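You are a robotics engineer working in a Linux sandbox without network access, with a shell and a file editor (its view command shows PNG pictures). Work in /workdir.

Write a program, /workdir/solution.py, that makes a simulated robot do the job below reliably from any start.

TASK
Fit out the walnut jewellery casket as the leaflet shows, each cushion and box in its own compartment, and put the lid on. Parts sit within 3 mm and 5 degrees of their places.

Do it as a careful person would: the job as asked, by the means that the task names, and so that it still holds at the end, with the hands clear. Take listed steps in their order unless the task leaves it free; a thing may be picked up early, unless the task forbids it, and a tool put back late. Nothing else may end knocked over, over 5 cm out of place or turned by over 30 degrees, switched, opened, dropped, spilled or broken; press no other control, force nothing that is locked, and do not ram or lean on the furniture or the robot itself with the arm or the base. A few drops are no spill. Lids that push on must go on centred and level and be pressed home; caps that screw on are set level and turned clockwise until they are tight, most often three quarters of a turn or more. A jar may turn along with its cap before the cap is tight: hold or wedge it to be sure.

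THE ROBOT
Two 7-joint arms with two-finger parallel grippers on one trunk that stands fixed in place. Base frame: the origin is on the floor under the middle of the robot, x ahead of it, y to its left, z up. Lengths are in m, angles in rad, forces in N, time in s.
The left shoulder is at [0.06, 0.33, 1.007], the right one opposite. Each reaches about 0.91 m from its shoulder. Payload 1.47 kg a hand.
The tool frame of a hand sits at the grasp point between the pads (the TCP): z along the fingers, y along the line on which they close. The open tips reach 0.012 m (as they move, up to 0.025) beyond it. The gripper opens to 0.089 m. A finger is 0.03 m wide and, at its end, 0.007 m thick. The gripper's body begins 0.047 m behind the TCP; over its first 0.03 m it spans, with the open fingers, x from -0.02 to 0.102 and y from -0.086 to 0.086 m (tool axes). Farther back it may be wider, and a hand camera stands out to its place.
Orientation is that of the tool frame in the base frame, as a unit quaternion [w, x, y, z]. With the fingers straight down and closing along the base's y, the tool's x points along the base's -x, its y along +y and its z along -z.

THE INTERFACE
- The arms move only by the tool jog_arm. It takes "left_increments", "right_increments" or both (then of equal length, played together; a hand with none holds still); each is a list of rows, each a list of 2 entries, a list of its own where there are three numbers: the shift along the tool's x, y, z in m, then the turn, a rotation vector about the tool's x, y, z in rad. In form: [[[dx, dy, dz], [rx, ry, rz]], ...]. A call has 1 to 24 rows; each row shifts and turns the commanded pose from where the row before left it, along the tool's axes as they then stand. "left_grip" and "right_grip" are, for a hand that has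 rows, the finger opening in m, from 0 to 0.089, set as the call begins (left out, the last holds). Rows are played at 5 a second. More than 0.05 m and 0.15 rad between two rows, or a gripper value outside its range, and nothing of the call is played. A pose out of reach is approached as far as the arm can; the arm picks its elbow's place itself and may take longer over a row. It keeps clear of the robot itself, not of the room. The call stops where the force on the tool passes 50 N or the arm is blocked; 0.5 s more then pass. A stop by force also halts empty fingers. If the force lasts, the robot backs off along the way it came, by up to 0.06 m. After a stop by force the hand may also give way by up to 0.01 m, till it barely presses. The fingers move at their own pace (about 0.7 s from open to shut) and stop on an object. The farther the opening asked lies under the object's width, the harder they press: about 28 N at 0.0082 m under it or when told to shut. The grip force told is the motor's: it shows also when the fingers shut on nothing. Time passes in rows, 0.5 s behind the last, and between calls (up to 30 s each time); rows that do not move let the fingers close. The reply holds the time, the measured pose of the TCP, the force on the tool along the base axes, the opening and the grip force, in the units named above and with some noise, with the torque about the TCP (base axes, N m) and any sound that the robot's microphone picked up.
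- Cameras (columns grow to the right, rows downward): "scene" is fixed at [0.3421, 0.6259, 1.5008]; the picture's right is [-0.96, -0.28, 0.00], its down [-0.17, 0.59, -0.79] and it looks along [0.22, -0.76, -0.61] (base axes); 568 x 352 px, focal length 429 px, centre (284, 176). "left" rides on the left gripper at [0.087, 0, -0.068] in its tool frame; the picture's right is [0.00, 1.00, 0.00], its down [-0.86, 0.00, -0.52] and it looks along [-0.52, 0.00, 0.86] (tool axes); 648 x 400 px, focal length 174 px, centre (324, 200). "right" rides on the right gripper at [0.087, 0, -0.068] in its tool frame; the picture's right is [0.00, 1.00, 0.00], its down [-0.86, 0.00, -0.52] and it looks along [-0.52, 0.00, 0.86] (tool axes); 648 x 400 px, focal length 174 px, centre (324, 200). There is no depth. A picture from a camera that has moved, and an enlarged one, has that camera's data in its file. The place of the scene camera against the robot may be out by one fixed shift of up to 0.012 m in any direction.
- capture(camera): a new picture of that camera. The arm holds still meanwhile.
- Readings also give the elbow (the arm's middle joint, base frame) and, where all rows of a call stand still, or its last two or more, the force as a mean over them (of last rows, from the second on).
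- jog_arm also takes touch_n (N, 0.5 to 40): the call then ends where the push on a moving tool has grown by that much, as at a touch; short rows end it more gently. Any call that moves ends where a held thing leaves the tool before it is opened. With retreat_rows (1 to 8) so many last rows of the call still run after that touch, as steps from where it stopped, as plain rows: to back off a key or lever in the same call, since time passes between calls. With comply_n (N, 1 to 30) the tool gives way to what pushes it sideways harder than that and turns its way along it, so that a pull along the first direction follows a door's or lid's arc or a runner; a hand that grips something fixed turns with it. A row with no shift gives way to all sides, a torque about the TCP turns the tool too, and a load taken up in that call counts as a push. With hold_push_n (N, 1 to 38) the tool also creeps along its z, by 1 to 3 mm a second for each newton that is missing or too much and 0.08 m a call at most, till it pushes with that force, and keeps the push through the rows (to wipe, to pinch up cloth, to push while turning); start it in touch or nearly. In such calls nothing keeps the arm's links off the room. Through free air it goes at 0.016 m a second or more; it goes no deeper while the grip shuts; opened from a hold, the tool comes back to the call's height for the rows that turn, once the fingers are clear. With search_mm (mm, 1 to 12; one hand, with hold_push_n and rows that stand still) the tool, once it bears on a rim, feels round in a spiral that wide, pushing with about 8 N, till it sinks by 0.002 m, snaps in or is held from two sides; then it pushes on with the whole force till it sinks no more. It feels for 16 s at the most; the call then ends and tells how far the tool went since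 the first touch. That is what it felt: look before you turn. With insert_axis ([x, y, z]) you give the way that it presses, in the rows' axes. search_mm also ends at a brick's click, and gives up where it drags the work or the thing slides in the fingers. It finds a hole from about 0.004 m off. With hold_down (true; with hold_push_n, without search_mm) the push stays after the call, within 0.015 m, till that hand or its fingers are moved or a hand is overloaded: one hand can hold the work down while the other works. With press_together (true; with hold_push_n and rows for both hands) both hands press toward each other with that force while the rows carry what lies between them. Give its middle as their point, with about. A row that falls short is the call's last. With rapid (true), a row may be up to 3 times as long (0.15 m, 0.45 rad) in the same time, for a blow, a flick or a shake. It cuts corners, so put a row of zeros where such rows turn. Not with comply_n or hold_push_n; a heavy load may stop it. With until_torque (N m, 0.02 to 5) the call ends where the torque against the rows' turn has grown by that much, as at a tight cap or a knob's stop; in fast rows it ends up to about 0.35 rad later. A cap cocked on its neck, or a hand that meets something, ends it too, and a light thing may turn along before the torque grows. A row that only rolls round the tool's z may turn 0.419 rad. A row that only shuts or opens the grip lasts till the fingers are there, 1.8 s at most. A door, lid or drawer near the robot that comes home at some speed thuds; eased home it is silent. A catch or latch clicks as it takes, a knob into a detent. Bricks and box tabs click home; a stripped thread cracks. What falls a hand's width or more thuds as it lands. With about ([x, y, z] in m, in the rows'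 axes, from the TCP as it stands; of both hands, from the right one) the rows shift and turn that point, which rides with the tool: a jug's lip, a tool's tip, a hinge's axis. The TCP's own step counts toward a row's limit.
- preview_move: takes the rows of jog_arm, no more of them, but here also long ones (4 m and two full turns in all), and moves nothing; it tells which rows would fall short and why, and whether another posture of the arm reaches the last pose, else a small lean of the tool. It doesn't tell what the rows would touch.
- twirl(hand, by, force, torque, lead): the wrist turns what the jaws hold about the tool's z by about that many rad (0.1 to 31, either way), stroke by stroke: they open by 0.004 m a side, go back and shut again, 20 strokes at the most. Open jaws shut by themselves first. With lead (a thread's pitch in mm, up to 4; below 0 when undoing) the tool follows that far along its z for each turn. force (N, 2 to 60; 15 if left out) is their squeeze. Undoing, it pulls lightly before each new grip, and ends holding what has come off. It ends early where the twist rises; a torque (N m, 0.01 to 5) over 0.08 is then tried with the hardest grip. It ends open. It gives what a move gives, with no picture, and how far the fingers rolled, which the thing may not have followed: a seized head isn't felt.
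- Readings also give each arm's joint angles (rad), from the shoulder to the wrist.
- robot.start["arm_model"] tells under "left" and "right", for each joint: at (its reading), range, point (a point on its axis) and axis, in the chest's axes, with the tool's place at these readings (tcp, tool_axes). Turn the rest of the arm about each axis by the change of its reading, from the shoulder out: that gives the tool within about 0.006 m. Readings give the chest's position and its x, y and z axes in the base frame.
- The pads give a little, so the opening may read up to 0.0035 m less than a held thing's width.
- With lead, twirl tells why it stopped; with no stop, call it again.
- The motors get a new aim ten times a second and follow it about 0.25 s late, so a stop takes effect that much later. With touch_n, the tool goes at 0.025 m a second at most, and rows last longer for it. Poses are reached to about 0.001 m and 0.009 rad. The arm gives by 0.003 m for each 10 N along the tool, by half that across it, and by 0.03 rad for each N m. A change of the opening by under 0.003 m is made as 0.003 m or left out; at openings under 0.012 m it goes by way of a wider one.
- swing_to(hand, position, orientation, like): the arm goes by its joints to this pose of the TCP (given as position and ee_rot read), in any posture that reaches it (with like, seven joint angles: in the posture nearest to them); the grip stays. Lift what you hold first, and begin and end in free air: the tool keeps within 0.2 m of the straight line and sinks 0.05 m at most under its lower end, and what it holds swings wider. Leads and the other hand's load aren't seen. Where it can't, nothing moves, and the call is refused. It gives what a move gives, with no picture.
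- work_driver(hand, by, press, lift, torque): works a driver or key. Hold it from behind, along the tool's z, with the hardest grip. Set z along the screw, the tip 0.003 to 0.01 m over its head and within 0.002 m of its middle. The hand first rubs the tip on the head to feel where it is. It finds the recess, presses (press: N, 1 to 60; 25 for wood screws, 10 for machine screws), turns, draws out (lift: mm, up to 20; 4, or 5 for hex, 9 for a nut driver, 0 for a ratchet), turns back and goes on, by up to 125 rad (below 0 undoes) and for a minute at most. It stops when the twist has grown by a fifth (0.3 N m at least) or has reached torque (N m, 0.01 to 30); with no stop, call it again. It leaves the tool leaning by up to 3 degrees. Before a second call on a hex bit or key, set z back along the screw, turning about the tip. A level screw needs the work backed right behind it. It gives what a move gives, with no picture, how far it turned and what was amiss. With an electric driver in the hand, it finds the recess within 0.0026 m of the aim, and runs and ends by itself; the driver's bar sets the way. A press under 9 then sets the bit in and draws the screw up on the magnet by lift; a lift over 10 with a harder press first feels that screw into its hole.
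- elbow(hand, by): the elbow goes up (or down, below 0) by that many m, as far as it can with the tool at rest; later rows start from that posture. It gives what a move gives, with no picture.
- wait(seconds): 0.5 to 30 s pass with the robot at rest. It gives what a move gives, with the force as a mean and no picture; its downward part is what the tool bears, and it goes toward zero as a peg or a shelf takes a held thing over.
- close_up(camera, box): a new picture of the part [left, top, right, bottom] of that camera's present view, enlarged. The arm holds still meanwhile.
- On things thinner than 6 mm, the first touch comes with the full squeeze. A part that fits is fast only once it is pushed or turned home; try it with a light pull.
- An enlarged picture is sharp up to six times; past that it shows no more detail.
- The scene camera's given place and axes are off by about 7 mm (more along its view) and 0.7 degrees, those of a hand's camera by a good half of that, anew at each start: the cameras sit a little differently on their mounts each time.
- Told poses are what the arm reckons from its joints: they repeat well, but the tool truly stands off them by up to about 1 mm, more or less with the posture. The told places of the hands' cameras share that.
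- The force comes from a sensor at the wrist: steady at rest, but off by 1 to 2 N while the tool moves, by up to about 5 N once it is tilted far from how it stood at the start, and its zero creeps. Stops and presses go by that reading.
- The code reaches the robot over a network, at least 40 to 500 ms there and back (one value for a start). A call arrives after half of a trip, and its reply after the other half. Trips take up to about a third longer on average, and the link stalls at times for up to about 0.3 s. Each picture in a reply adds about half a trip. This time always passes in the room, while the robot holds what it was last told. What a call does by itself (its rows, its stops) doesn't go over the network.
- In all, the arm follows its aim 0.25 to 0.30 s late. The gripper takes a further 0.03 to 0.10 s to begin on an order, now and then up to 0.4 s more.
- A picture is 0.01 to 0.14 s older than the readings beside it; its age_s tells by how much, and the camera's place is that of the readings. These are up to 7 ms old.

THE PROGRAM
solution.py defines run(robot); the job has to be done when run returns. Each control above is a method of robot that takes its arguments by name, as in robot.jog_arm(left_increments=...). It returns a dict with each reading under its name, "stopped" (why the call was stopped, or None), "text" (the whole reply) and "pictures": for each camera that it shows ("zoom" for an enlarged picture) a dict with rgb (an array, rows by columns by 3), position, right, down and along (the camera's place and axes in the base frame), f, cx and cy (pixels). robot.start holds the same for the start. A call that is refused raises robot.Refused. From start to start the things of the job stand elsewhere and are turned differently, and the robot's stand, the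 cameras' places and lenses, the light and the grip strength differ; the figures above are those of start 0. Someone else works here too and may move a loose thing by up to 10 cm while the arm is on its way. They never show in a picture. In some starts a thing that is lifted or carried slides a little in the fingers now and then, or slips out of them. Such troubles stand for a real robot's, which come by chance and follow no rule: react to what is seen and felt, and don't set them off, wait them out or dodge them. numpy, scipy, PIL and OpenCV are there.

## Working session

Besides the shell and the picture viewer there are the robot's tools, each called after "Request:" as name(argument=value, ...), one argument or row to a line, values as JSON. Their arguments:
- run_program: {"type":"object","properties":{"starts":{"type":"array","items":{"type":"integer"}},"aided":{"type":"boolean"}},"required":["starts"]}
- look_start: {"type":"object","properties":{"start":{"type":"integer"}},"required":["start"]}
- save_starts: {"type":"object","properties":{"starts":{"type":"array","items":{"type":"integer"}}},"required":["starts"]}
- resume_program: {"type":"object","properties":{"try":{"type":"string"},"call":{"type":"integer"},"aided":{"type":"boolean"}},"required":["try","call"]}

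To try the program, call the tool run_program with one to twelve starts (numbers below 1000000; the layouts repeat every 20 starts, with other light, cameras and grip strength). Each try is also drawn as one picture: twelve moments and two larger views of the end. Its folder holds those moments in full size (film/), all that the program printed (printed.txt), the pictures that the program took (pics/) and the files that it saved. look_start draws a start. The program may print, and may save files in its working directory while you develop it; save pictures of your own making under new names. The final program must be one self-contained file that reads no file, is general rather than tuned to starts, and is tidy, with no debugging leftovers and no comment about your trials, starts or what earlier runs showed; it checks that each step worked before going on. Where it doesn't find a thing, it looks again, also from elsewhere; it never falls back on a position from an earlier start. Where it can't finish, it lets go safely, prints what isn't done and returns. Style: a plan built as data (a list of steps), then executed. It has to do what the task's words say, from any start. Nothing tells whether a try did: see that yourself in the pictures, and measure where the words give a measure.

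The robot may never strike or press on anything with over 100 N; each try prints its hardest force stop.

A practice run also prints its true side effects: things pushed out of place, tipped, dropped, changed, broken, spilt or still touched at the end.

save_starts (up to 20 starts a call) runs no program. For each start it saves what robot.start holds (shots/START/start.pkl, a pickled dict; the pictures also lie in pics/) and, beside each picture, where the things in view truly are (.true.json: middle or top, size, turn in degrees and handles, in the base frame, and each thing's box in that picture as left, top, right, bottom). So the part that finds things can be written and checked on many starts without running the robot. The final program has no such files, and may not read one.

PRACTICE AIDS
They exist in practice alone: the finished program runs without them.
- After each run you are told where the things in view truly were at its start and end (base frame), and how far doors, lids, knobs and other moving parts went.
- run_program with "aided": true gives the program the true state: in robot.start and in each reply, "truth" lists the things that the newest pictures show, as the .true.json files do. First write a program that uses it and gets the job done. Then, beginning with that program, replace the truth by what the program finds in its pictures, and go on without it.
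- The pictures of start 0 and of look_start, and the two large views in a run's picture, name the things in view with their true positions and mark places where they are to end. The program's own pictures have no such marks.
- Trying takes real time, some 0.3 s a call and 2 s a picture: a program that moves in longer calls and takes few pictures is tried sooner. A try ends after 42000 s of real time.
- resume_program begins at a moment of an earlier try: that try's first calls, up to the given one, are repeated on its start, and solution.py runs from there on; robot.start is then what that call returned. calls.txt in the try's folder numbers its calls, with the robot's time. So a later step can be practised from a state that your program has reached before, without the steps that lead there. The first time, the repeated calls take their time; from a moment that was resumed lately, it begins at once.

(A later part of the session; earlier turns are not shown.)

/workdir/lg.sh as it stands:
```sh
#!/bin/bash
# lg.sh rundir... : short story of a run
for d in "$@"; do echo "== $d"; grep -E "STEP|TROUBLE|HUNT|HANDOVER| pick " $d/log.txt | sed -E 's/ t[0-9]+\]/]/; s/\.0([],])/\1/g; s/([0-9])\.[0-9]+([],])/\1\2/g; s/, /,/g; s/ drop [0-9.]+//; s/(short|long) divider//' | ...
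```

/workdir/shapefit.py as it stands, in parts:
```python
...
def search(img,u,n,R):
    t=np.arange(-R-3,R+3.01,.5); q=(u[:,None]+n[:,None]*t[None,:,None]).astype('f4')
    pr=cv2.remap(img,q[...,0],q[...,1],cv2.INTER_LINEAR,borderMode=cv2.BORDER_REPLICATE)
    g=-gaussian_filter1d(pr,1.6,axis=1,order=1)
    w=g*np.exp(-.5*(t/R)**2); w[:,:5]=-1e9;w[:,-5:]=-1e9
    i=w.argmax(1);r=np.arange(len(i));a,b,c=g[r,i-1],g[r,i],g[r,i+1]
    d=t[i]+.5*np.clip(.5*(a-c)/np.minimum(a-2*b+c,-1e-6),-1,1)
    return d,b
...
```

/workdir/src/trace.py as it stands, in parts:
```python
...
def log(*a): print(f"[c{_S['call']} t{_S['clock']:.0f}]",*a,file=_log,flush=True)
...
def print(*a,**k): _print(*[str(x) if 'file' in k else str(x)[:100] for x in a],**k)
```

```bash
cd /workdir && ./lg.sh runs/024_start156 runs/024_start150; cat src/trace.py
```

```text
== runs/024_start156
[c56] STEP ,lengthwise
[c60]  pick [65,-255,-1,0,0,90] right at [-27,0,42] head 0 lean 10 w 0.005 0.019
[c86] STEP ,right slots
[c90]  pick [-96,-221,0,0,0,90] right at [-27,0,40] head 0 lean 0 w 0.005 0.019
[c103] TROUBLE DROP at 0.55
[c114]  HUNT 35  ([29,-147,14],'yaw',-171,'tilt',26)
[c126]  pick [14,-222,0,0,0,90] right at [-27,0,40] head 0 lean 0 w 0.005 0.019
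[c157] STEP ,middle slots
[c162]  pick [-41,-221,-1,0,0,90] right at [-27,0,40] head 0 lean 0 w 0.005 0.019
[c177] TROUBLE DROP at 0.60
[c188]  HUNT 57  ([6,-51,45],'yaw',-144,'tilt',120)
[c202]  HUNT 63  ([7,-52,43],'yaw',-144,'tilt',109)
[c202]  pick PUSH ('left',[16,-82,71,98,-150,-0],[-10,37,0])
[c218]  HUNT 67  ([3,-46,38],'yaw',40,'tilt',90)
[c218]  HANDOVER [-21,-60,96,135,13,11] [-68,-99,103,-135,5,-2]
[c219]  pick [12,-57,38,-86,-31,31] left at [-8,-26,15] head 180 lean 15 w 0.03 0.044
[c234]  pick [-31,-68,69,11,-69,166] right at [40,-0,42] head 180 lean 10 w 0.005 0.019
[c261] STEP ,left slots
[c269]  HUNT 83  ([30,-156,7],'yaw',8,'tilt',71)
[c269]  pick PUSH ('right',[111,-148,36,141,-71,44],[-38,0,0])
[c282]  HUNT 87  ([30,-155,3],'yaw',-173,'tilt',80)
[c282]  pick PUSH ('left',[111,-163,31,141,-71,44],[-37,10,0])
[c300]  HUNT 91  ([28,-152,2],'yaw',-169,'tilt',88)
[c300]  pick PUSH ('right',[104,-165,30,150,-76,26],[-37,10,0])
[c313]  HUNT 95  ([25,-145,2],'yaw',15,'tilt',89)
[c313]  HANDOVER [-16,-68,174,-72,113,67] [-73,-91,125,-33,120,-42]
[c314]  pick [21,-131,2,88,12,12] right at [-42,26,15] head 180 lean 15 w 0.03 0.035
[c328] TROUBLE the  does not show in the fingers
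[c345]  HUNT 103  ([-124,11,5],'yaw',-90,'tilt',79)
[c358]  HUNT 109  ([-124,11,4],'yaw',-90,'tilt',79)
[c358]  pick PUSH ('left',[-154,-0,30,98,-150,-0],[37,10,0])
[c373]  HUNT 113  ([-124,10,2],'yaw',90,'tilt',89)
[c373]  HANDOVER [-29,101,122,133,16,3] [-60,58,127,-134,-9,-2]
[c374]  pick [-109,10,2,-68,-69,70] left at [0,-23,15] head 180 lean 0 w 0.03 0.044
[c389]  pick [-29,96,96,-10,65,-155] right at [40,-0,42] head 180 lean 10 w 0.005 0.019
[c404] TROUBLE DROP at 0.85
[c419]  HUNT 123  ([-10,51,41],'yaw',180,'tilt',19)
[c434]  HUNT 129  ([-10,51,40],'yaw',180,'tilt',19)
[c434]  pick PUSH ('left',[-6,71,77,133,-120,0],[-10,-37,0])
[c447]  HUNT 133  None
[c455]  HUNT 137  ([-5,49,40],'yaw',4,'tilt',19)
[c464]  HUNT 141  ([-0,49,38],'yaw',4,'tilt',19)
[c464]  pick [-5,49,24,-1,19,4] left at [-27,0,42] head 0 lean 10 w 0.005 0.019
[c540] TROUBLE the  does not go in
== runs/024_start150
[c57] STEP ,lengthwise
[c61]  pick [65,-255,0,0,0,90] right at [-33,0,44] head 0 lean 34 w 0.005 0.019
[c88] STEP ,right slots
[c95]  pick [-97,-220,0,0,0,90] right at [-40,0,42] head 0 lean 10 w 0.005 0.019
[c108] TROUBLE DROP at 0.95
[c121]  HUNT 35  ([4,-46,39],'yaw',-165,'tilt',91)
[c133]  HUNT 41  ([4,-46,39],'yaw',-165,'tilt',91)
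[c133]  pick PUSH ('left',[1,-83,65,169,-36,29],[10,37,0])
[c145]  HUNT 45  ([-9,-21,34],'yaw',-135,'tilt',110)
[c145]  HANDOVER [-86,8,105,132,29,10] [-3,-8,94,-136,1,-11]
[c146]  pick [-1,-32,39,69,-122,-98] left at [-51,23,15] head 180 lean 15 w 0.03 0.044
[c162]  pick [-41,14,68,41,16,10] right at [25,0,44] head 0 lean 27 w 0.005 0.019
[c190] STEP ,middle slots
[c194]  pick [13,-220,0,0,0,90] right at [-41,0,43] head 0 lean 20 w 0.005 0.019
[c207] TROUBLE DROP at 0.56
[c218]  HUNT 65  ([55,-158,8],'yaw',-159,'tilt',97)
[c228]  pick [-42,-220,1,0,0,90] right at [-41,0,43] head 0 lean 20 w 0.005 0.019
[c260] STEP ,left slots
[c268]  HUNT 83  ([55,-158,8],'yaw',-159,'tilt',97)
[c268]  pick PUSH ('right',[105,-163,35,161,-34,50],[-37,10,0])
[c281]  HUNT 87  ([53,-158,8],'yaw',22,'tilt',86)
[c281]  HANDOVER [-64,-25,132,-137,0,-1] [-25,25,117,131,38,-3]
[c284]  pick [58,-172,7,-86,-11,23] right at [-29,-20,15] head 180 lean 30 w 0.03 0.044
[c298]  pick [-48,-14,98,-47,11,27] left at [27,0,42] head 0 lean 10 w 0.005 0.019
[c314] TROUBLE DROP at 0.47
[c325]  HUNT 97  ([-6,-3,42],'yaw',-159,'tilt',83)
[c337]  HUNT 103  ([-6,-2,42],'yaw',-159,'tilt',81)
[c337]  pick PUSH ('left',[9,-37,72,150,-76,26],[-10,37,0])
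[c349]  HUNT 107  ([-10,12,40],'yaw',31,'tilt',95)
[c349]  HANDOVER [-14,-61,103,136,36,12] [-75,-98,146,-135,37,-2]
[c351]  pick [-18,25,41,91,30,19] left at [40,24,12] head 180 lean 45 w 0.030403907567047438 0.0444
[c365]  pick [-63,-66,104,47,31,-16] right at [-33,0,44] head 0 lean 34 w 0.005 0.019
[c393] STEP blue cushion,back right
[c398]  pick blue cushion[-6,-334,0,0,0,0] right at [-1,0,46] head 0 lean 20 w 0.043000000000000003 0.057
[c411] TROUBLE DROP at 0.52
[c422]  HUNT 127 blue cushion ([10,-225,15],'yaw',-1,'tilt',3)
[c435]  HUNT 133 blue cushion ([10,-225,15],'yaw',179,'tilt',2)
[c435]  pick PUSH ('right',[59,-240,56,150,-76,26],[-37,10,0])
[c447]  HUNT 137 blue cushion ([1,-223,15],'yaw',179,'tilt',1)
[c447]  pick blue cushion[1,-223,0,-1,-1,179] right at [1,-0,46] head 180 lean 20 w 0.043000000000000003 0.057
# dev only: logs to log.txt, keeps views and fit overlays
import time as _time
_log=open('log.txt','w'); _S={'pic':0,'call':0,'clock':0,'F':None,'quiet':0}
def log(*a): print(f"[c{_S['call']} t{_S['clock']:.0f}]",*a,file=_log,flush=True)
def _rel(p):
    b=_S['F'].bench if _S['F'] else None
    return tw(inv(b.base)@p if b else p)
def _wrap(cls,name,after=None,before=None):
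    f=getattr(cls,name)
    def g(self,*a,**k):
        if before: before(self,*a,**k)
        r=f(self,*a,**k)
        try: after and after(self,r,*a,**k)
        except Exception as e: log('trace error',name,repr(e))
        return r
    setattr(cls,name,g)
def _looked(a,v,*x,**k):
    _S['call']+=1; _S['pic']+=1; v.n=_S['pic']; v.side=a.side; keep(v,f"v{v.n:03d}")
def _readed(a,r,reply):
    _S['call']+=1; _S['clock']=reply.get('clock',0)
    snd=[l for l in reply.get('text','').split('\n') if 'sound' in l.lower() or 'heard' in l.lower()]
    if a.stopped or snd: log('   stop',a.side,a.stopped,snd,'F',a.force.tolist(),'gap',a.gap)
_wrap(Arm,'look',_looked); _wrap(Arm,'_read',_readed)
_wrap(Fitter,'__init__',lambda s,r,*a:(_S.update(F=s,call=0)))
def _th(t): return f"{t.kind.name}{np.round(_rel(t.pose)).astype(int).tolist()}"
def _state(): 
    F=_S['F']; b=F.bench
    return dict(base=b.base,things=[(t.kind.name,t.pose,t.placed) for t in b.things],leaflet=b.leaflet.__dict__,holders=[h.__dict__ for h in b.blocks])
def _upd(b,views,area,kinds):
    _S['quiet']=1; _S['t']=_time.process_time(); pickle.dump((_state(),[v.n for v in views],area,[k.name for k in kinds]),open(f'u{views[0].n:03d}.pkl','wb'))
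def _upded(b,r,views,*a): _S['quiet']=0; log(' scan',[v.n for v in views],f"{_time.process_time()-_S['t']:.0f}s",*map(_th,r))
_wrap(Bench,'update',_upded,_upd)
_wrap(Fitter,'calibrate',lambda s,r,a:(_S.update(quiet=0),log('cal',a.side,tw(inv(a.told_mount)@a.mount),tw(s.bench.base),'leaf',(s.bench.leaflet.half[1]*1e3).round())),lambda *a:_S.update(quiet=1))
_wrap(Fitter,'travel',lambda s,r,a,*x:log('   q',a.side,np.round(a.joints,1).tolist()))
_wrap(Arm,'square_up',lambda a,r:log('   square',a.side,np.round(a.joints,1).tolist()))
_wrap(Fitter,'locate_casket',None,lambda *a:_S.update(quiet=1))
_wrap(Fitter,'carry_out',None,lambda s,step:log('STEP',step))
_wrap(Fitter,'take',lambda s,r,t,g:log(' picked gap',g.arm.gap,g.arm.squeeze,'F',g.arm.force.tolist()),lambda s,t,g:log(' pick',_th(t),g.arm.side,'at',(g.tool[:3,3]*1e3).round().tolist(),'head',round(heading_of(g.tool)/DEG),'lean',round(np.arccos(np.clip(-g.tool[:3,2]@g.way,-1,1))/DEG),'w',g.width,round(g.opening,4),'drop',round(g.drop,4)))
_wrap(Fitter,'measure_held',lambda s,r,**k:log('  held vs goal',tw(inv(s.grasp.goal)@s.held.pose),'slip',tw(s.grasp.tool@s.in_hand)))
_wrap(Arm,'feel',lambda a,r,*p,**k:log('  feel',r,'left',tw(inv(p[-1])@a.pose)[:3],'F',a.force.tolist(),'T',a.torque.tolist(),*(('part',tw(inv(_S['F'].grasp.goal)@a.pose@_S['F'].in_hand)) if _S['F'].held else ())))
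_wrap(Fitter,'measure_seated',lambda s,r,a,t,g:log('  lies',tw(inv(g)@t.pose)))
_fit=fit_outline
def fit_outline(views,patches,pose,spread,screens=(),*a,**k):
    F=_fit(views,patches,pose,spread,screens,*a,**k)
    if not _S['quiet']:
        c=patches is CASKET.patches
        log('    fit',[v.n for v in views],'casket' if c else '',f'q{F.quality:.2f} s{F.seen:.2f}',tw(inv(pose)@F.pose))
        for v in views:
            key=(v.n,c)
            if F.quality>=_S.get(key,0):
                _S[key]=F.quality; cv2.imwrite(f"f{v.n:03d}{'c' if c else ''}.jpg",draw(v,[(patches,F.pose)],screens),[cv2.IMWRITE_JPEG_QUALITY,93])
    return F
_T=Trouble.__init__
Trouble.__init__=lambda s,m:(_T(s,m),log('TROUBLE',m))[0]

_fs=find_stray
def find_stray(views,kind,bench,space,hints=()):
    _S['quiet']=1; pickle.dump((_state(),[v.n for v in views],(space,hints),[kind.name]),open(f'hunt{views[0].n:03d}.pkl','wb'))
    p=_fs(views,kind,bench,space,hints); _S['quiet']=0
    log(' HUNT',views[0].n,kind.name,None if p is None else (np.round(bench.local(Thing(kind,p).middle)*1e3).tolist(),'yaw',round(yaw_of(inv(bench.base)@p)/DEG),'tilt',round(tilt_of(p)/DEG)))
    if p is not None:
        for v in views: cv2.imwrite(f'f{v.n:03d}.jpg',draw(v,[(kind.patches,p)],bench.screens()))
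    return p
_wrap(Bench,'move_casket',None,lambda b,p:log('TROUBLE casket moved',_rel(p)))
_wrap(Fitter,'hand_over',None,lambda s,t,f,g:log(' HANDOVER',_rel(f.at(f.goal)),_rel(g.at(f.goal))))
_cp=choose_push
def choose_push(*a):
    c=_cp(*a); log(' pick PUSH',c and (c[0].side,_rel(c[1]),(c[2]*1e3).round().tolist())); return c
_print=print
def print(*a,**k): _print(*[str(x) if 'file' in k else str(x)[:100] for x in a],**k)
```

```bash
cd /workdir && awk '/^\[c464 /,/^\[c540 /' runs/024_start156/log.txt | grep -vE "casket| q " | cut -c1-190 | head -60
```

```text
[c464 t1102]  HUNT 141 short divider ([-0.0, 49.0, 38.0], 'yaw', 4, 'tilt', 19)
[c464 t1102]  pick short divider[-5, 49, 24, -1, 19, 4] left at [-27.0, 0.0, 42.0] head 0 lean 10 w 0.005 0.019 drop 0.0
[c466 t1113]     fit [145]  q0.76 s0.91 [0.42, 0.31, 0.18, -0.01, 0.04, 0.09]
[c469 t1119]   feel False left [-0.24, 0.03, -0.1] F [-0.4, -0.1, 0.1] T [-0.01, -0.04, -0.01]
[c470 t1119]     fit [146]  q0.72 s0.91 [-0.1, 0.23, -0.04, -0.0, 0.07, 0.02]
[c472 t1122]  picked gap 0.0048 26.6 F [-0.2, -0.1, 0.1]
[c477 t1132]     fit [147, 148]  q0.90 s0.83 [-6.3, 0.27, 0.06, 0.02, 0.2, -0.34]
[c477 t1132]     fit [147, 148]  q0.88 s0.83 [-0.13, 0.01, -0.01, 0.03, -0.01, -0.01]
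[c477 t1132]   held vs goal [-5.5, -0.04, 64.27, -0.08, -2.24, -0.43] slip [-6.43, 0.29, 0.05, 0.05, 0.19, -0.36]
[c483 t1138]     fit [149, 150]  q0.85 s0.83 [-0.32, 0.64, -0.3, 0.02, 0.0, 0.05]
[c483 t1138]     fit [149, 150]  q0.75 s0.83 [-0.06, 0.02, -0.01, 0.03, -0.0, 0.01]
[c483 t1138]   held vs goal [0.63, 0.15, 43.23, -0.08, -2.24, 0.09] slip [-6.81, 0.95, -0.26, 0.1, 0.19, -0.29]
[c484 t1145]    stop left stopped in row 23 (left hand): the force on the tool changed by as much as was asked; the commanded pose now lies on the row's line, as far along as the tool got []
[c484 t1145]   feel True left [3.29, -0.16, -14.85] F [-0.6, 0.5, 0.0] T [-0.06, -0.06, -0.02] part [0.15, -0.05, 12.71, -0.3, -0.06, -0.03]
[c491 t1153]     fit [151, 152]  q0.78 s0.82 [0.02, -0.43, 0.36, 0.02, -0.17, -0.04]
[c491 t1153]     fit [151, 152]  q0.77 s0.83 [-0.05, 0.01, -0.01, 0.02, -0.01, 0.02]
[c491 t1153]   held vs goal [1.62, -0.02, 44.21, 0.11, -2.74, -0.03] slip [-6.84, 0.54, 0.08, 0.14, 0.02, -0.31]
[c492 t1160]    stop left stopped in row 24 (left hand): the force on the tool changed by as much as was asked; the commanded pose now lies on the row's line, as far along as the tool got []
[c492 t1160]   feel True left [3.04, 0.28, -12.85] F [-0.3, 0.3, 0.8] T [-0.02, -0.02, -0.03] part [0.87, -0.3, 10.63, -0.05, 0.13, -0.04]
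[c499 t1168]     fit [153, 154]  q0.80 s0.86 [-0.79, -0.05, -0.16, 0.03, 0.14, 0.04]
[c499 t1168]     fit [153, 154]  q0.77 s0.87 [-0.05, -0.03, 0.01, 0.02, 0.02, 0.06]
[c499 t1168]   held vs goal [-0.84, 0.09, 43.37, 0.11, -1.9, 0.18] slip [-7.68, 0.47, -0.07, 0.19, 0.18, -0.21]
[c505 t1175]     fit [155, 156]  q0.83 s0.86 [0.14, 0.12, 0.16, 0.02, -0.02, 0.03]
[c505 t1175]     fit [155, 156]  q0.77 s0.87 [-0.09, -0.01, 0.0, 0.02, 0.01, 0.02]
[c505 t1175]   held vs goal [0.5, -0.36, 43.29, 0.14, -1.79, 0.23] slip [-7.63, 0.58, 0.09, 0.23, 0.17, -0.16]
[c506 t1181]    stop left stopped in row 24 (left hand): the force on the tool changed by as much as was asked; the commanded pose now lies on the row's line, as far along as the tool got []
[c506 t1181]   feel True left [2.87, -0.02, -12.94] F [-0.2, 0.1, 0.9] T [-0.04, -0.01, 0.0] part [-0.45, 0.19, 10.85, 0.2, -0.29, -0.11]
[c513 t1189]     fit [157, 158]  q0.85 s0.85 [0.56, -0.04, -0.16, 0.03, -0.21, -0.22]
[c513 t1189]     fit [157, 158]  q0.78 s0.85 [-0.05, 0.02, -0.01, 0.03, -0.0, 0.01]
[c513 t1189]   held vs goal [0.93, 0.49, 43.35, 0.26, -2.58, -0.32] slip [-7.11, 0.55, -0.08, 0.28, -0.05, -0.37]
[c514 t1196]    stop left stopped in row 24 (left hand): the force on the tool changed by as much as was asked; the commanded pose now lies on the row's line, as far along as the tool got []
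[c514 t1196]   feel True left [3.23, 0.2, -12.93] F [-0.5, 0.3, 1.1] T [-0.08, -0.06, -0.02] part [0.58, 0.41, 10.86, -0.26, -0.18, 0.1]
[c521 t1204]     fit [159, 160]  q0.82 s0.89 [-0.26, -0.14, 0.2, 0.03, 0.08, 0.1]
[c521 t1204]     fit [159, 160]  q0.77 s0.92 [-0.07, -0.0, 0.0, 0.03, 0.01, 0.04]
[c521 t1204]   held vs goal [0.38, -0.87, 44.01, 0.26, -2.15, 0.16] slip [-7.44, 0.41, 0.12, 0.34, 0.04, -0.23]
[c523 t1212]    stop left stopped in row 4 (left hand): the force on the tool changed by as much as was asked; the commanded pose now lies on the row's line, as far along as the tool got [] 
[c523 t1212]   feel True left [2.39, 0.01, -13.01] F [-0.8, 0.9, 1.7] T [-0.03, -0.04, -0.03] part [-0.19, -0.58, 10.84, 0.06, -0.31, 0.04]
[c530 t1221]     fit [161, 162]  q0.81 s0.83 [0.12, 0.12, -0.05, 0.02, -0.0, -0.07]
[c530 t1221]     fit [161, 162]  q0.77 s0.83 [-0.04, 0.01, -0.01, 0.02, -0.01, 0.0]
[c530 t1221]   held vs goal [2.48, -0.23, 43.16, -0.46, -2.2, -0.31] slip [-7.36, 0.54, 0.06, 0.38, 0.03, -0.3]
[c531 t1227]    stop left stopped in row 24 (left hand): the force on the tool changed by as much as was asked; the commanded pose now lies on the row's line, as far along as the tool got []
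[c531 t1227]   feel True left [2.16, 0.28, -13.19] F [-0.8, 0.2, 0.7] T [-0.05, -0.05, -0.02] part [0.61, 0.14, 10.81, 0.4, 0.16, 0.11]
[c538 t1235]     fit [163, 164]  q0.85 s0.83 [-0.41, 0.31, -0.31, 0.02, 0.33, -0.06]
[c538 t1235]     fit [163, 164]  q0.75 s0.83 [-0.08, 0.01, -0.01, 0.02, -0.01, 0.02]
[c538 t1235]   held vs goal [-1.06, 0.53, 43.16, -0.1, -1.98, 0.01] slip [-7.85, 0.87, -0.26, 0.42, 0.35, -0.34]
[c539 t1242]    stop left stopped in row 24 (left hand): the force on the tool changed by as much as was asked; the commanded pose now lies on the row's line, as far along as the tool got []
[c539 t1242]   feel True left [2.8, 0.18, -12.66] F [-0.5, 0.3, 1.5] T [-0.04, -0.04, -0.01] part [-1.25, 0.03, 10.53, 0.14, -0.23, 0.04]
[c540 t1244] TROUBLE the short divider does not go in
```

```bash
cd /workdir && python - <<'P'
import glob,re,ast,numpy as np
n=0
for f in sorted(glob.glob('runs/*/log.txt')):
    if int(f[5:8])<10: continue
    pick=None;best=None
    for l in open(f):
        if ' pick ' in l and 'PUSH' not in l or 'STEP' in l:
            if best is not None:
                n+=1
                if max(np.abs(best[:3]))>2.5 or max(np.abs(best[3:5]))>3: print(f[5:17],pick,best.round(1).tolist())
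            best=None; pick=re.sub(r'\.0','',l.strip())[:100]
        m=re.search(r'slip (\[.*?\])',l)
        if m and best is None: best=np.array(ast.literal_eval(m.group(1)))
print(n)
P
sed -n 1,75p src/parts.py
```

```text
012_start10/ [c53 t112]  pick long divider[67, -252, 0, 0, 0, 90] right at [-33, 0, 44] head 0 lean 34 w 005 019  [-3.8, 0.2, -0.7, -0.0, 0.2, -0.4]
012_start10/ [c527 t955]  pick yellow box[-117, 182, 0, 0, 0, 38] left at [-2, -1, 51] head 15 lean 27 w 0128 026 [-0.6, -0.2, -3.5, -0.1, 0.7, 2.6]
013_start108 [c190 t339]  pick short divider[-97, -220, -1, 0, 0, 90] left at [-27, -0, 42] head 180 lean 10 w 00 [-1.4, 0.1, -1.5, -0.0, 3.0, 0.0]
013_start109 [c166 t276]  pick short divider[-97, -220, 1, 0, 0, 90] right at [-27, 0, 40] head 0 lean 0 w 005 01 [0.3, -0.5, -2.9, 0.0, -0.0, 0.6]
016_start123 [c236 t482]  pick blue cushion[-114, -110, 0, 0, 0, 103] right at [0, 0, 38] head -90 lean 0 w 0555  [-0.7, 0.1, -3.6, -3.4, 0.0, 0.0]
016_start126 [c179 t326]  pick short divider[-97, -223, 1, 0, 0, 90] left at [-27, -0, 42] head 180 lean 10 w 005 [-1.2, -0.3, -11.3, -0.1, -0.2, -0.2]
017_start133 [c93 t182]  pick long divider[59, -236, 12, -3, 1, -91] right at [27, -0, 42] head 180 lean 10 w 005 [0.8, -0.3, -3.0, 0.2, 0.8, 0.2]
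018_start130 [c143 t334]  pick long divider[-13, -60, 92, -18, 67, -160] right at [76, -0, 43] head 180 lean 20 w [7.7, 0.6, 2.0, 0.2, 0.4, 0.0]
018_start130 [c305 t664]  pick short divider[-36, -89, 46, -29, -109, 111] right at [0, -16, 15] head 180 lean 0  [0.1, 1.8, 0.4, 8.3, 0.1, -0.2]
018_start130 [c321 t707]  pick short divider[-22, -93, 74, -36, -3, -3] left at [-40, 0, 42] head 0 lean 10 w 005 [1.5, 0.2, -0.7, -0.1, 4.8, -0.3]
018_start130 [c466 t977]  pick short divider[-46, -224, 0, 0, 0, 90] right at [-41, 0, 43] head 0 lean 20 w 005 0 [-0.3, -0.3, -0.7, 0.0, 4.1, 0.4]
018_start130 [c579 t1161]  pick short divider[-66, -170, 7, -17, -4, -13] left at [-27, 0, 42] head 0 lean 10 w 0 [0.4, 0.1, -1.1, -0.0, 3.9, 0.0]
019_start130 [c482 t1130]  pick short divider[-46, -221, 0, 0, 0, 90] right at [-41, 0, 43] head 0 lean 20 w 005  [0.6, -0.4, -3.8, 0.0, 3.0, 0.4]
019_start140 [c97 t206]  pick long divider[60, -239, 12, 2, 2, 90] right at [27, 0, 42] head 0 lean 10 w 005 019  [-1.0, -0.0, -2.9, -0.2, -0.2, 0.1]
019_start140 [c228 t446]  pick short divider[-3, -35, 42, 92, 20, 28] right at [-21, 27, 15] head 180 lean 15 w 0 [5.4, 2.0, -0.7, -0.5, 0.6, 0.3]
019_start140 [c281 t567]  pick short divider[19, -161, 16, 97, 44, 25] right at [-22, 19, 15] head 180 lean 15 w  [-0.5, -2.7, 0.3, -11.4, 0.6, 0.9]
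019_start140 [c369 t772]  pick short divider[17, -159, 13, -51, 109, -101] right at [22, -19, 15] head 180 lean 1 [0.1, 2.1, 0.4, 8.2, 0.1, 0.9]
019_start140 [c414 t877]  pick short divider[18, -159, 14, 90, 42, 26] right at [-22, 19, 15] head 180 lean 15 w  [-0.1, -1.7, 0.6, -9.0, 0.0, 1.2]
019_start140 [c460 t984]  pick short divider[19, -159, 14, -52, 111, -100] right at [22, -19, 15] head 180 lean 1 [0.5, 3.0, 0.2, 9.8, -0.2, 0.6]
019_start140 [c505 t1090]  pick short divider[19, -157, 14, 91, 41, 25] right at [-22, 16, 15] head 180 lean 0 w  [0.6, -2.6, 0.9, -10.6, -0.3, 1.8]
019_start141 [c254 t567]  pick short divider[-12, -45, 40, 82, 31, 23] left at [-21, 26, 15] head 180 lean 15 w 0 [-6.4, -1.4, -0.0, -2.2, -1.4, -7.0]
019_start141 [c370 t831]  pick short divider[-104, 155, 1, 51, -4, -9] right at [-55, 19, 20] head 0 lean 45 w 03 [0.9, -4.8, -1.5, -7.4, 0.3, -0.4]
020_start144 [c424 t709]  pick red cushion[-26, 26, 54, -175, 0, 40] left at [-0, 0, -16] head 180 lean 15 w 0430 [0.0, 0.8, 4.9, 2.7, -9.3, 0.3]
020_start146 [c350 t636]  pick blue cushion[32, -92, 28, -1, -127, -127] left at [-0, 40, 15] head 90 lean 0 w 05 [0.5, -0.2, -1.4, 3.3, -0.2, -0.4]
020_start146 [c804 t1437]  pick white box[-26, 184, 13, -4, 0, -168] left at [0, 0, 47] head 75 lean 0 w 0128 026 [0.2, 0.3, -2.9, 0.2, -0.1, -2.8]
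021_start148 [c575 t1219]  pick teal box[-31, 32, 26, -3, -108, 141] left at [-0, -42, 10] head 180 lean 0 w 0195 [-3.4, -1.6, -2.5, -1.6, 5.4, 0.7]
022_start152 [c295 t614]  pick short divider[-64, -164, 23, 69, 25, 75] left at [21, 19, 15] head 180 lean 15 w 0 [-0.5, -4.2, -0.6, -0.1, 0.3, 6.1]
022_start154 [c324 t804]  pick short divider[15, -54, 38, 79, -1, 11] left at [22, 22, 18] head 0 lean 0 w 030403 [-1.0, 1.3, -0.5, 6.3, 0.0, 0.8]
022_start154 [c427 t1015]  pick short divider[11, -13, 41, 18, -109, -130] right at [-21, 19, 15] head 180 lean 1 [-0.8, 3.7, 0.6, 11.0, -0.1, -0.1]
023_start156 [c217 t456]  pick short divider[10, 5, 38, 10, 115, -134] left at [-22, -16, 15] head 180 lean 0 w 0 [-5.0, -4.4, -0.2, -8.9, 0.0, -0.0]
364
# --------------------------------------------------------------------------
# Shapes and colours. Measures are in mm, from the middle of a thing's foot.
# The casket's x runs away from the robot, its y to the robot's left.
# --------------------------------------------------------------------------

class Solid:
    """A box in space, for questions of clearance and of what hides what."""

    def __init__(self, corners, pose=None):
        low, high = corners.min(axis=0), corners.max(axis=0)
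        self.half = (high - low) / 2
        self.to_own = frame(-(high + low) / 2) @ (np.eye(4) if pose is None else inv(pose))

    def distance(self, points):
        beyond = np.abs(apply(self.to_own, points)) - self.half
        return np.linalg.norm(np.maximum(beyond, 0), axis=-1) + np.minimum(beyond.max(axis=-1), 0)


def hidden(points, solids, eye):
    """Which points have a solid between them and the eye."""
    frames = np.array([solid.to_own for solid in solids]).reshape(-1, 4, 4)
    half = np.array([solid.half for solid in solids]).reshape(-1, 3, 1) - 0.2 * MM
    origin = (frames @ np.r_[eye, 1])[:, :3, None]
    pace = 1 / (frames[:, :3, :3] @ (points - eye).T + 1e-12)
    middle, span = -origin * pace, half * np.abs(pace)
    enter, leave = (middle - span).max(axis=1), (middle + span).min(axis=1)
    return ((enter < leave) & (enter < 1) & (leave > 0)).any(axis=0)


def clearance(points, solids):
    """The least distance from any of the points to any of the solids, up to 5 cm."""
    middle = points.mean(axis=0)
    radius = np.linalg.norm(points - middle, axis=1).max()
    return min([0.05] + [solid.distance(points).min() for solid in solids
                         if solid.distance(middle) < radius + 0.05])


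# A tone is a weighted sum of the logarithms of red, green and blue. It is
# higher on the thing that it is made for than on what lies round that thing.
BRIGHT = (0, 1, 0)
DARK = (0, -1, 0)
MAPLE = (1, 0, -1)
WALNUT = (1, -1.5, 0)
LIT_WOOD = (1, 0, 0)
BRASS = (0, 0, -1)
RED = (0.7, -1, 0.3)
BLUE = (-0.3, -0.7, 1)
TEAL = (-1, 0.3, 0.7)
YELLOW = (0.2, 1, -1)
WHITE = (-0.3, 0, 1.3)


@dataclass
class Patch:
    """Convex bodies whose joint outline shows in a picture, by any one of the tones."""
    bodies: list
    tones: list
    contrast: float = 0.15
    fill: list = field(default_factory=list)        # alike in tone, but not outlined
    screens: list = field(default_factory=list)     # own boxes that may hide the outline


@dataclass
class Colour:
    """Ranges of hue (in degrees), saturation and value."""
    hue: tuple
    saturation: tuple
    value: tuple = (0.12, 2)

    def likeness(self, rgb):
        """For each pixel, from 0 to 1."""
        def within(level, low, high, soft):
            return np.clip(0.5 + np.minimum(level - low, high - level) / soft, 0, 1)

        hue, saturation, value = cv2.split(cv2.cvtColor(rgb / 255, cv2.COLOR_RGB2HSV))
```

```bash
cd /workdir && cat src/geo.py; sed -n 75,230p src/parts.py; cat src/view.py
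```

```text
import contextlib
import functools
import itertools
from dataclasses import dataclass, field, replace

import cv2
import numpy as np
from scipy.ndimage import gaussian_filter1d
from scipy.optimize import least_squares
from scipy.spatial.transform import Rotation

MM = 0.001
DEG = np.pi / 180
UP = np.array([0.0, 0.0, 1.0])
UNITS = np.array([MM, MM, MM, DEG, DEG, DEG])


# --------------------------------------------------------------------------
# Rigid frames, as 4 x 4 matrices
# --------------------------------------------------------------------------

def rot(vector):
    return Rotation.from_rotvec(vector).as_matrix()


def rotvec(matrix):
    return Rotation.from_matrix(matrix).as_rotvec()


def frame(position=(0, 0, 0), rotation=None):
    result = np.eye(4)
    result[:3, 3] = position
    if rotation is not None:
        result[:3, :3] = rotation
    return result


def flat(position, yaw=0.0):
    return frame(position, rot(UP * yaw))


def inv(pose):
    return frame(-pose[:3, :3].T @ pose[:3, 3], pose[:3, :3].T)


def apply(pose, points):
    return np.asarray(points) @ pose[:3, :3].T + pose[:3, 3]


def shifted(pose, offset):
    return frame(offset) @ pose


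def from_twist(twist):
    return frame(twist[:3], rot(twist[3:]))


def to_twist(pose):
    return np.r_[pose[:3, 3], rotvec(pose[:3, :3])]


def yaw_of(pose):
    return np.arctan2(pose[1, 0], pose[0, 0])


def tilt_of(pose):
    return np.arccos(np.clip(pose[2, 2], -1, 1))


def wrap(angle, period=2 * np.pi):
    return (angle + period / 2) % period - period / 2


def hand_rotation(heading, lean):
    """Fingers down, camera towards `heading`, wrist leaning back by `lean`."""
    return rot(UP * heading) @ rot([0, -lean, 0]) @ np.diag([1.0, -1.0, -1.0])


def block(x, y, z):
    """Corners of a box that is given by three ranges in mm."""
    return np.array(list(itertools.product(x, y, z)), float) * MM


def lathe(rings, sides=20):
    """A convex solid round z, from (radius, height) pairs in mm."""
    turn = np.arange(sides) * 2 * np.pi / sides
    return np.vstack([np.c_[r * np.cos(turn), r * np.sin(turn), np.full(sides, z)]
                      for r, z in rings]) * MM


def skin_points(corners, spacing):
    """Points all over the surface of a block, at most `spacing` mm apart."""
    low, high = corners.min(axis=0), corners.max(axis=0)
    lines = [np.linspace(a, b, int((b - a) / MM / spacing) + 2) for a, b in zip(low, high)]
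    points = np.stack(np.meshgrid(*lines), axis=-1).reshape(-1, 3)
    return points[((points == low) | (points == high)).any(axis=1)]
        hue, saturation, value = cv2.split(cv2.cvtColor(rgb / 255, cv2.COLOR_RGB2HSV))
        hue = wrap(hue - np.mean(self.hue), 360) + np.mean(self.hue)
        pale = within(saturation, -1, 0.13, 0.06)
        return np.float32(np.maximum(within(hue, *self.hue, 8), pale)
                          * within(saturation, *self.saturation, 0.1) * within(value, *self.value, 0.1))


@dataclass(eq=False)
class Kind:
    name: str
    form: str
    patches: list
    face: list          # the blocks that show from above, all at one height
    bulk: list          # the blocks that it takes up
    colour: Colour
    marks: list = None  # where a groove, a notch or a knob tells its top from its foot
    crown: list = None  # the patches that still show in a compartment, if not all do

    @property
    def corners(self):
        return np.vstack(self.bulk)

    @property
    def knobbed(self):
        return self.form in ("box", "lid")

    def skin(self):
        return np.vstack([skin_points(corners, 5) for corners in self.bulk])

    def core(self):
        """Points spread evenly through the body under the face."""
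        shares = 0.1 + 0.8 * (np.arange(1, 25)[:, None] * (0.8192, 0.6710, 0.5497) % 1)
        return np.array([face.max(axis=0) * share + face.min(axis=0) * (1, 1, 0) * (1 - share)
                         for face, share in zip(itertools.cycle(self.face), shares)])


RIM, FLOOR, LID_LIP, BOARD_THICKNESS = 44, 6, 6, 12
BOARD = block((-140, 90), (-430, 370), (-BOARD_THICKNESS, 0))


def ring(outer, inner, z):
    """The four bars of a rectangular frame, from its outer and inner half sizes."""
    return ([block((s * inner[0], s * outer[0]), (-outer[1], outer[1]), z) for s in (-1, 1)]
            + [block((-outer[0], outer[0]), (s * inner[1], s * outer[1]), z) for s in (-1, 1)])


def slab(half_x, half_y, *heights):
    return block((-half_x, half_x), (-half_y, half_y), heights)


def make_casket():
    def lining(wall, end, slots):
        cuts = [-end] + [at + s * 3.1 for at in slots for s in (-1, 1)] + [end]
        return [np.vstack([block((s * wall, s * (wall - 4)), (a, b), (FLOOR, RIM - 1.5)),
                           block((s * wall, s * (wall - 2.5)),
                                 (a + 1.5 * (a > -end), b - 1.5 * (b < end)), (RIM,))])
                for s in (-1, 1) for a, b in zip(cuts[::2], cuts[1::2])]

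    panels = lining(64, 101.5, (-50, 0, 50)) + [p[:, [1, 0, 2]] for p in lining(101.5, 64, (0,))]
    cream = Patch(panels, [BRIGHT], 0.25, [slab(64, 101.5, FLOOR)], ring((71, 108.5), (64, 101.5), (0, RIM)))
    return Kind("casket", "casket", [cream, Patch([slab(64, 101.5, RIM)], [BRIGHT], 0.25)], [slab(64, 101.5, RIM)],
                ring((71, 108.5), (60, 97.5), (0, RIM)) + [slab(71, 108.5, 0, FLOOR)],
                Colour((31, 100), (-1, 0.62), (0.2, 2)))


def make_divider(name, half, notches, web):
    """A divider runs along its x; `web` is the height range that its notches leave."""
    cuts = [-half] + [at + s * 3.2 for at in notches for s in (-1, 1)] + [half]
    spans = list(zip(cuts[::2], cuts[1::2]))
    bodies = [block(span, (-2.5, 2.5), (0, 30)) for span in spans] + [slab(half, 2.5, *web)]
    top = [block(span, (-2.5, 2.5), (30,)) for span in (spans if web[0] == 0 else [(-half, half)])]
    return Kind(name, "divider", [Patch(bodies, [BRIGHT, MAPLE], 0.06), Patch(top, [BRIGHT, MAPLE], 0.06)],
                top, [slab(half, 2.5, 0, 30)], Colour((32, 70), (0.05, 0.68), (0.2, 2)),
                [(x, 0, 15 + (depth if web[0] == 0 else -depth)) for x in notches for depth in (4, 8)])


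def make_cushion(name, tone, colour):
    roll = lathe([(7.25, -21.5), (9.25, -19.5), (9.25, 19.5), (7.25, 21.5)], 24)[:, [0, 2, 1]]
    rolls = [roll + np.array([x, 0, 20.25]) * MM for x in (-18.5, 0, 18.5)]
    foot = np.vstack([slab(27.75, 21.5, 1.5, 21), slab(26.25, 20, 0)])
    return Kind(name, "cushion", [Patch([foot] + rolls, [tone], 0.2)], [slab(27.75, 21.5, 20)],
                [slab(27.75, 21.5, 0, 29.5)], colour, list(itertools.product((-9.25, 9.25), (-10, 10), (25,))),
                [Patch(rolls, [tone, np.equal(tone, max(tone))])])


def make_box(name, tone, colour):
    top = np.vstack([slab(27.75, 21.5, 17), slab(23.75, 17.5, 19.5)])
    body = np.vstack([top, slab(27.75, 21.5, 1.8), slab(26, 19.7, 0)])
    knob = lathe([(6.4, 19.5), (6.4, 29.3), (5.2, 30.5)])
    patches = [Patch([body], [tone], 0.15, [knob]), Patch([top], [BRIGHT], 0.08, [knob]), Patch([knob], [BRASS], 0.2)]
    return Kind(name, "box", patches, [slab(27.75, 21.5, 17)],
                [slab(27.75, 21.5, 0, 19.5), slab(6.4, 6.4, 0, 30.5)], colour, [(-6.4, 0, 25), (6.4, 0, 25)])


def make_lid():
    top = ring((71, 108.5), (56, 93.5), (13,)) + [slab(56, 7, 13)]
    knob = slab(11, 11, 13, 36)
    return Kind("lid", "lid", [Patch(top, [WALNUT, LIT_WOOD], 0.1, screens=[knob])], top,
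                [slab(71, 108.5, 0, 13), knob], Colour((0, 36), (0.42, 2), (0, 0.54)), [(-11, 0, 30), (11, 0, 30)])


CASKET = make_casket()
LONG_DIVIDER = make_divider("long divider", 101, (-50, 0, 50), (0, 15))
SHORT_DIVIDER = make_divider("short divider", 63.5, (0,), (15.5, 30))
RED_CUSHION = make_cushion("red cushion", RED, Colour((-15, 11), (0.5, 2)))
BLUE_CUSHION = make_cushion("blue cushion", BLUE, Colour((205, 250), (0.33, 2)))
TEAL_BOX = make_box("teal box", TEAL, Colour((163, 200), (0.42, 2), (0.25, 2)))
YELLOW_BOX = make_box("yellow box", YELLOW, Colour((42, 68), (0.5, 2), (0.35, 2)))
WHITE_BOX = make_box("white box", WHITE, Colour((-200, 200), (-1, 0.24), (0.5, 2)))
LID = make_lid()
CASKET_WALLS = replace(CASKET, face=ring((71, 108.5), (64, 101.5), (RIM,)), colour=LID.colour)
PAPER_WHITE = Colour((-200, 200), (-1, 0.26), (0.3, 2))
MAT_GREEN = Colour((85, 160), (0.18, 0.5))


def finger_patch(gap):
    """The two fingers as the hand's camera sees them, in the tool frame."""
    inner, tip = gap / MM / 2 + 0.1, tip_length(gap) / MM

    def plate(half, y, back, front, radius):
        arc = np.linspace(0, np.pi / 2, 5)
        rounded = [(s * (half - radius + radius * np.cos(a)), side, tip + front - radius + radius * np.sin(a))
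                   for s in (-1, 1) for side in y for a in arc]
        return np.vstack([np.array(rounded) * MM, block((-half, half), y, (tip + back,))])

    bodies, links = [], []
    for s in (-1, 1):
        bodies += [plate(14.8, s * (inner + np.array([0, 2.0])), -38, -0.6, 3.0),
                   plate(16.0, s * (inner + np.array([2.0, 6.9])), -42, 1.3, 5.1),
                   plate(7.8, s * (inner + np.array([6.9, 13.9])), -45, -8.4, 4.0)]
        links.append(block((-17, 17), (s * (inner - 1), s * (inner + 22)), (tip - 75, tip - 33)))
    return Patch(bodies, [DARK], 0.3, links)


def hand_blocks(gap):
    """Boxes round the fingers and round the rest of the hand, in the tool frame."""
    inner, tip = gap / MM / 2, tip_length(gap) / MM
    fingers = []
    rest = [block((-24, 24), (-52, 52), (-80, -47)), block((-40, 40), (-52, 52), (-200, -80)),
            block((-62, -30), (-17, 17), (-125, -73)), block((70, 105), (-25, 25), (-95, -50))]
    for s in (-1, 1):
        fingers += [block((-16, 16), (s * inner, s * (inner + 7.2)), (tip - 42, tip)),
                    block((-8, 8), (s * inner, s * (inner + 14.2)), (tip - 42, tip - 8))]
        rest += [block((-17, 17), (s * (inner + 3), s * (inner + 20)), (tip - 56, tip - 38)),
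                 block((-17, 17), (s * (inner + 12), s * min(inner + 51, 87)), (-85, tip - 54))]
    return fingers, rest
# --------------------------------------------------------------------------
# Pictures
# --------------------------------------------------------------------------

def evenly_exposed(rgb):
    """Scale a picture so that the green mat, if it shows, is always equally bright."""
    coarse = np.ascontiguousarray(rgb[::4, ::4])
    mat = coarse[MAT_GREEN.likeness(coarse) > 0.5, 1]
    return rgb * np.float32(np.clip(92 / np.percentile(mat, 70), 0.6, 1.4)) if len(mat) > 400 else rgb


class View:
    """A picture from a hand's camera, with the hand's pose and opening."""

    def __init__(self, picture, arm=None):
        self.rgb = np.asarray(picture["rgb"], np.float32)
        self.size = np.array(self.rgb.shape[1::-1])
        self.focal = picture["f"]
        self.centre = np.array([picture["cx"], picture["cy"]]) - 0.5
        axes = np.column_stack([picture["right"], picture["down"], picture["along"]])
        self.told = frame(picture["position"], Rotation.from_matrix(axes).as_matrix())
        if arm is not None:
            self.rgb = evenly_exposed(self.rgb * arm.balance)
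            self.tool = arm.correction @ self.told @ inv(arm.told_mount)
            self.pose = self.tool @ arm.mount
            self.gap = arm.gap
            fingers, rest = hand_blocks(arm.gap)
            self.hand = [Solid(corners, self.tool) for corners in fingers + rest
                         if corners[:, 0].min() < 0]

    def pixels(self, in_camera):
        depth = np.maximum(in_camera[..., 2:], 0.005)
        return in_camera[..., :2] / depth * self.focal + self.centre

    def project(self, points):
        return self.pixels(apply(inv(self.pose), points))

    def shows(self, points, screens=()):
        """Which points are in the picture, with neither the hand nor a screen before them."""
        pixels = self.project(points)
        inside = np.all((pixels > 4) & (pixels < self.size - 5), axis=1)
        return inside & ~hidden(points, [*screens, *self.hand], self.pose[:3, 3])

    def colours(self, grid):
        pixels = np.float32(self.project(grid))
        return cv2.remap(cv2.GaussianBlur(self.rgb, (0, 0), 0.8), pixels[..., 0], pixels[..., 1],
                         cv2.INTER_LINEAR)

    def box_around(self, in_camera):
        """The part of the full picture, in its proportions, that holds these points."""
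        pixels = np.clip(self.pixels(in_camera), 0, self.size)
        low, high = pixels.min(axis=0) - 6, pixels.max(axis=0) + 6
        span = self.size * np.clip(((high - low) / self.size).max(), 1 / 6, 1)
        corner = np.clip((low + high - span) / 2, 0, self.size - span)
        return [int(round(value)) for value in (*corner, *(corner + span))]
```

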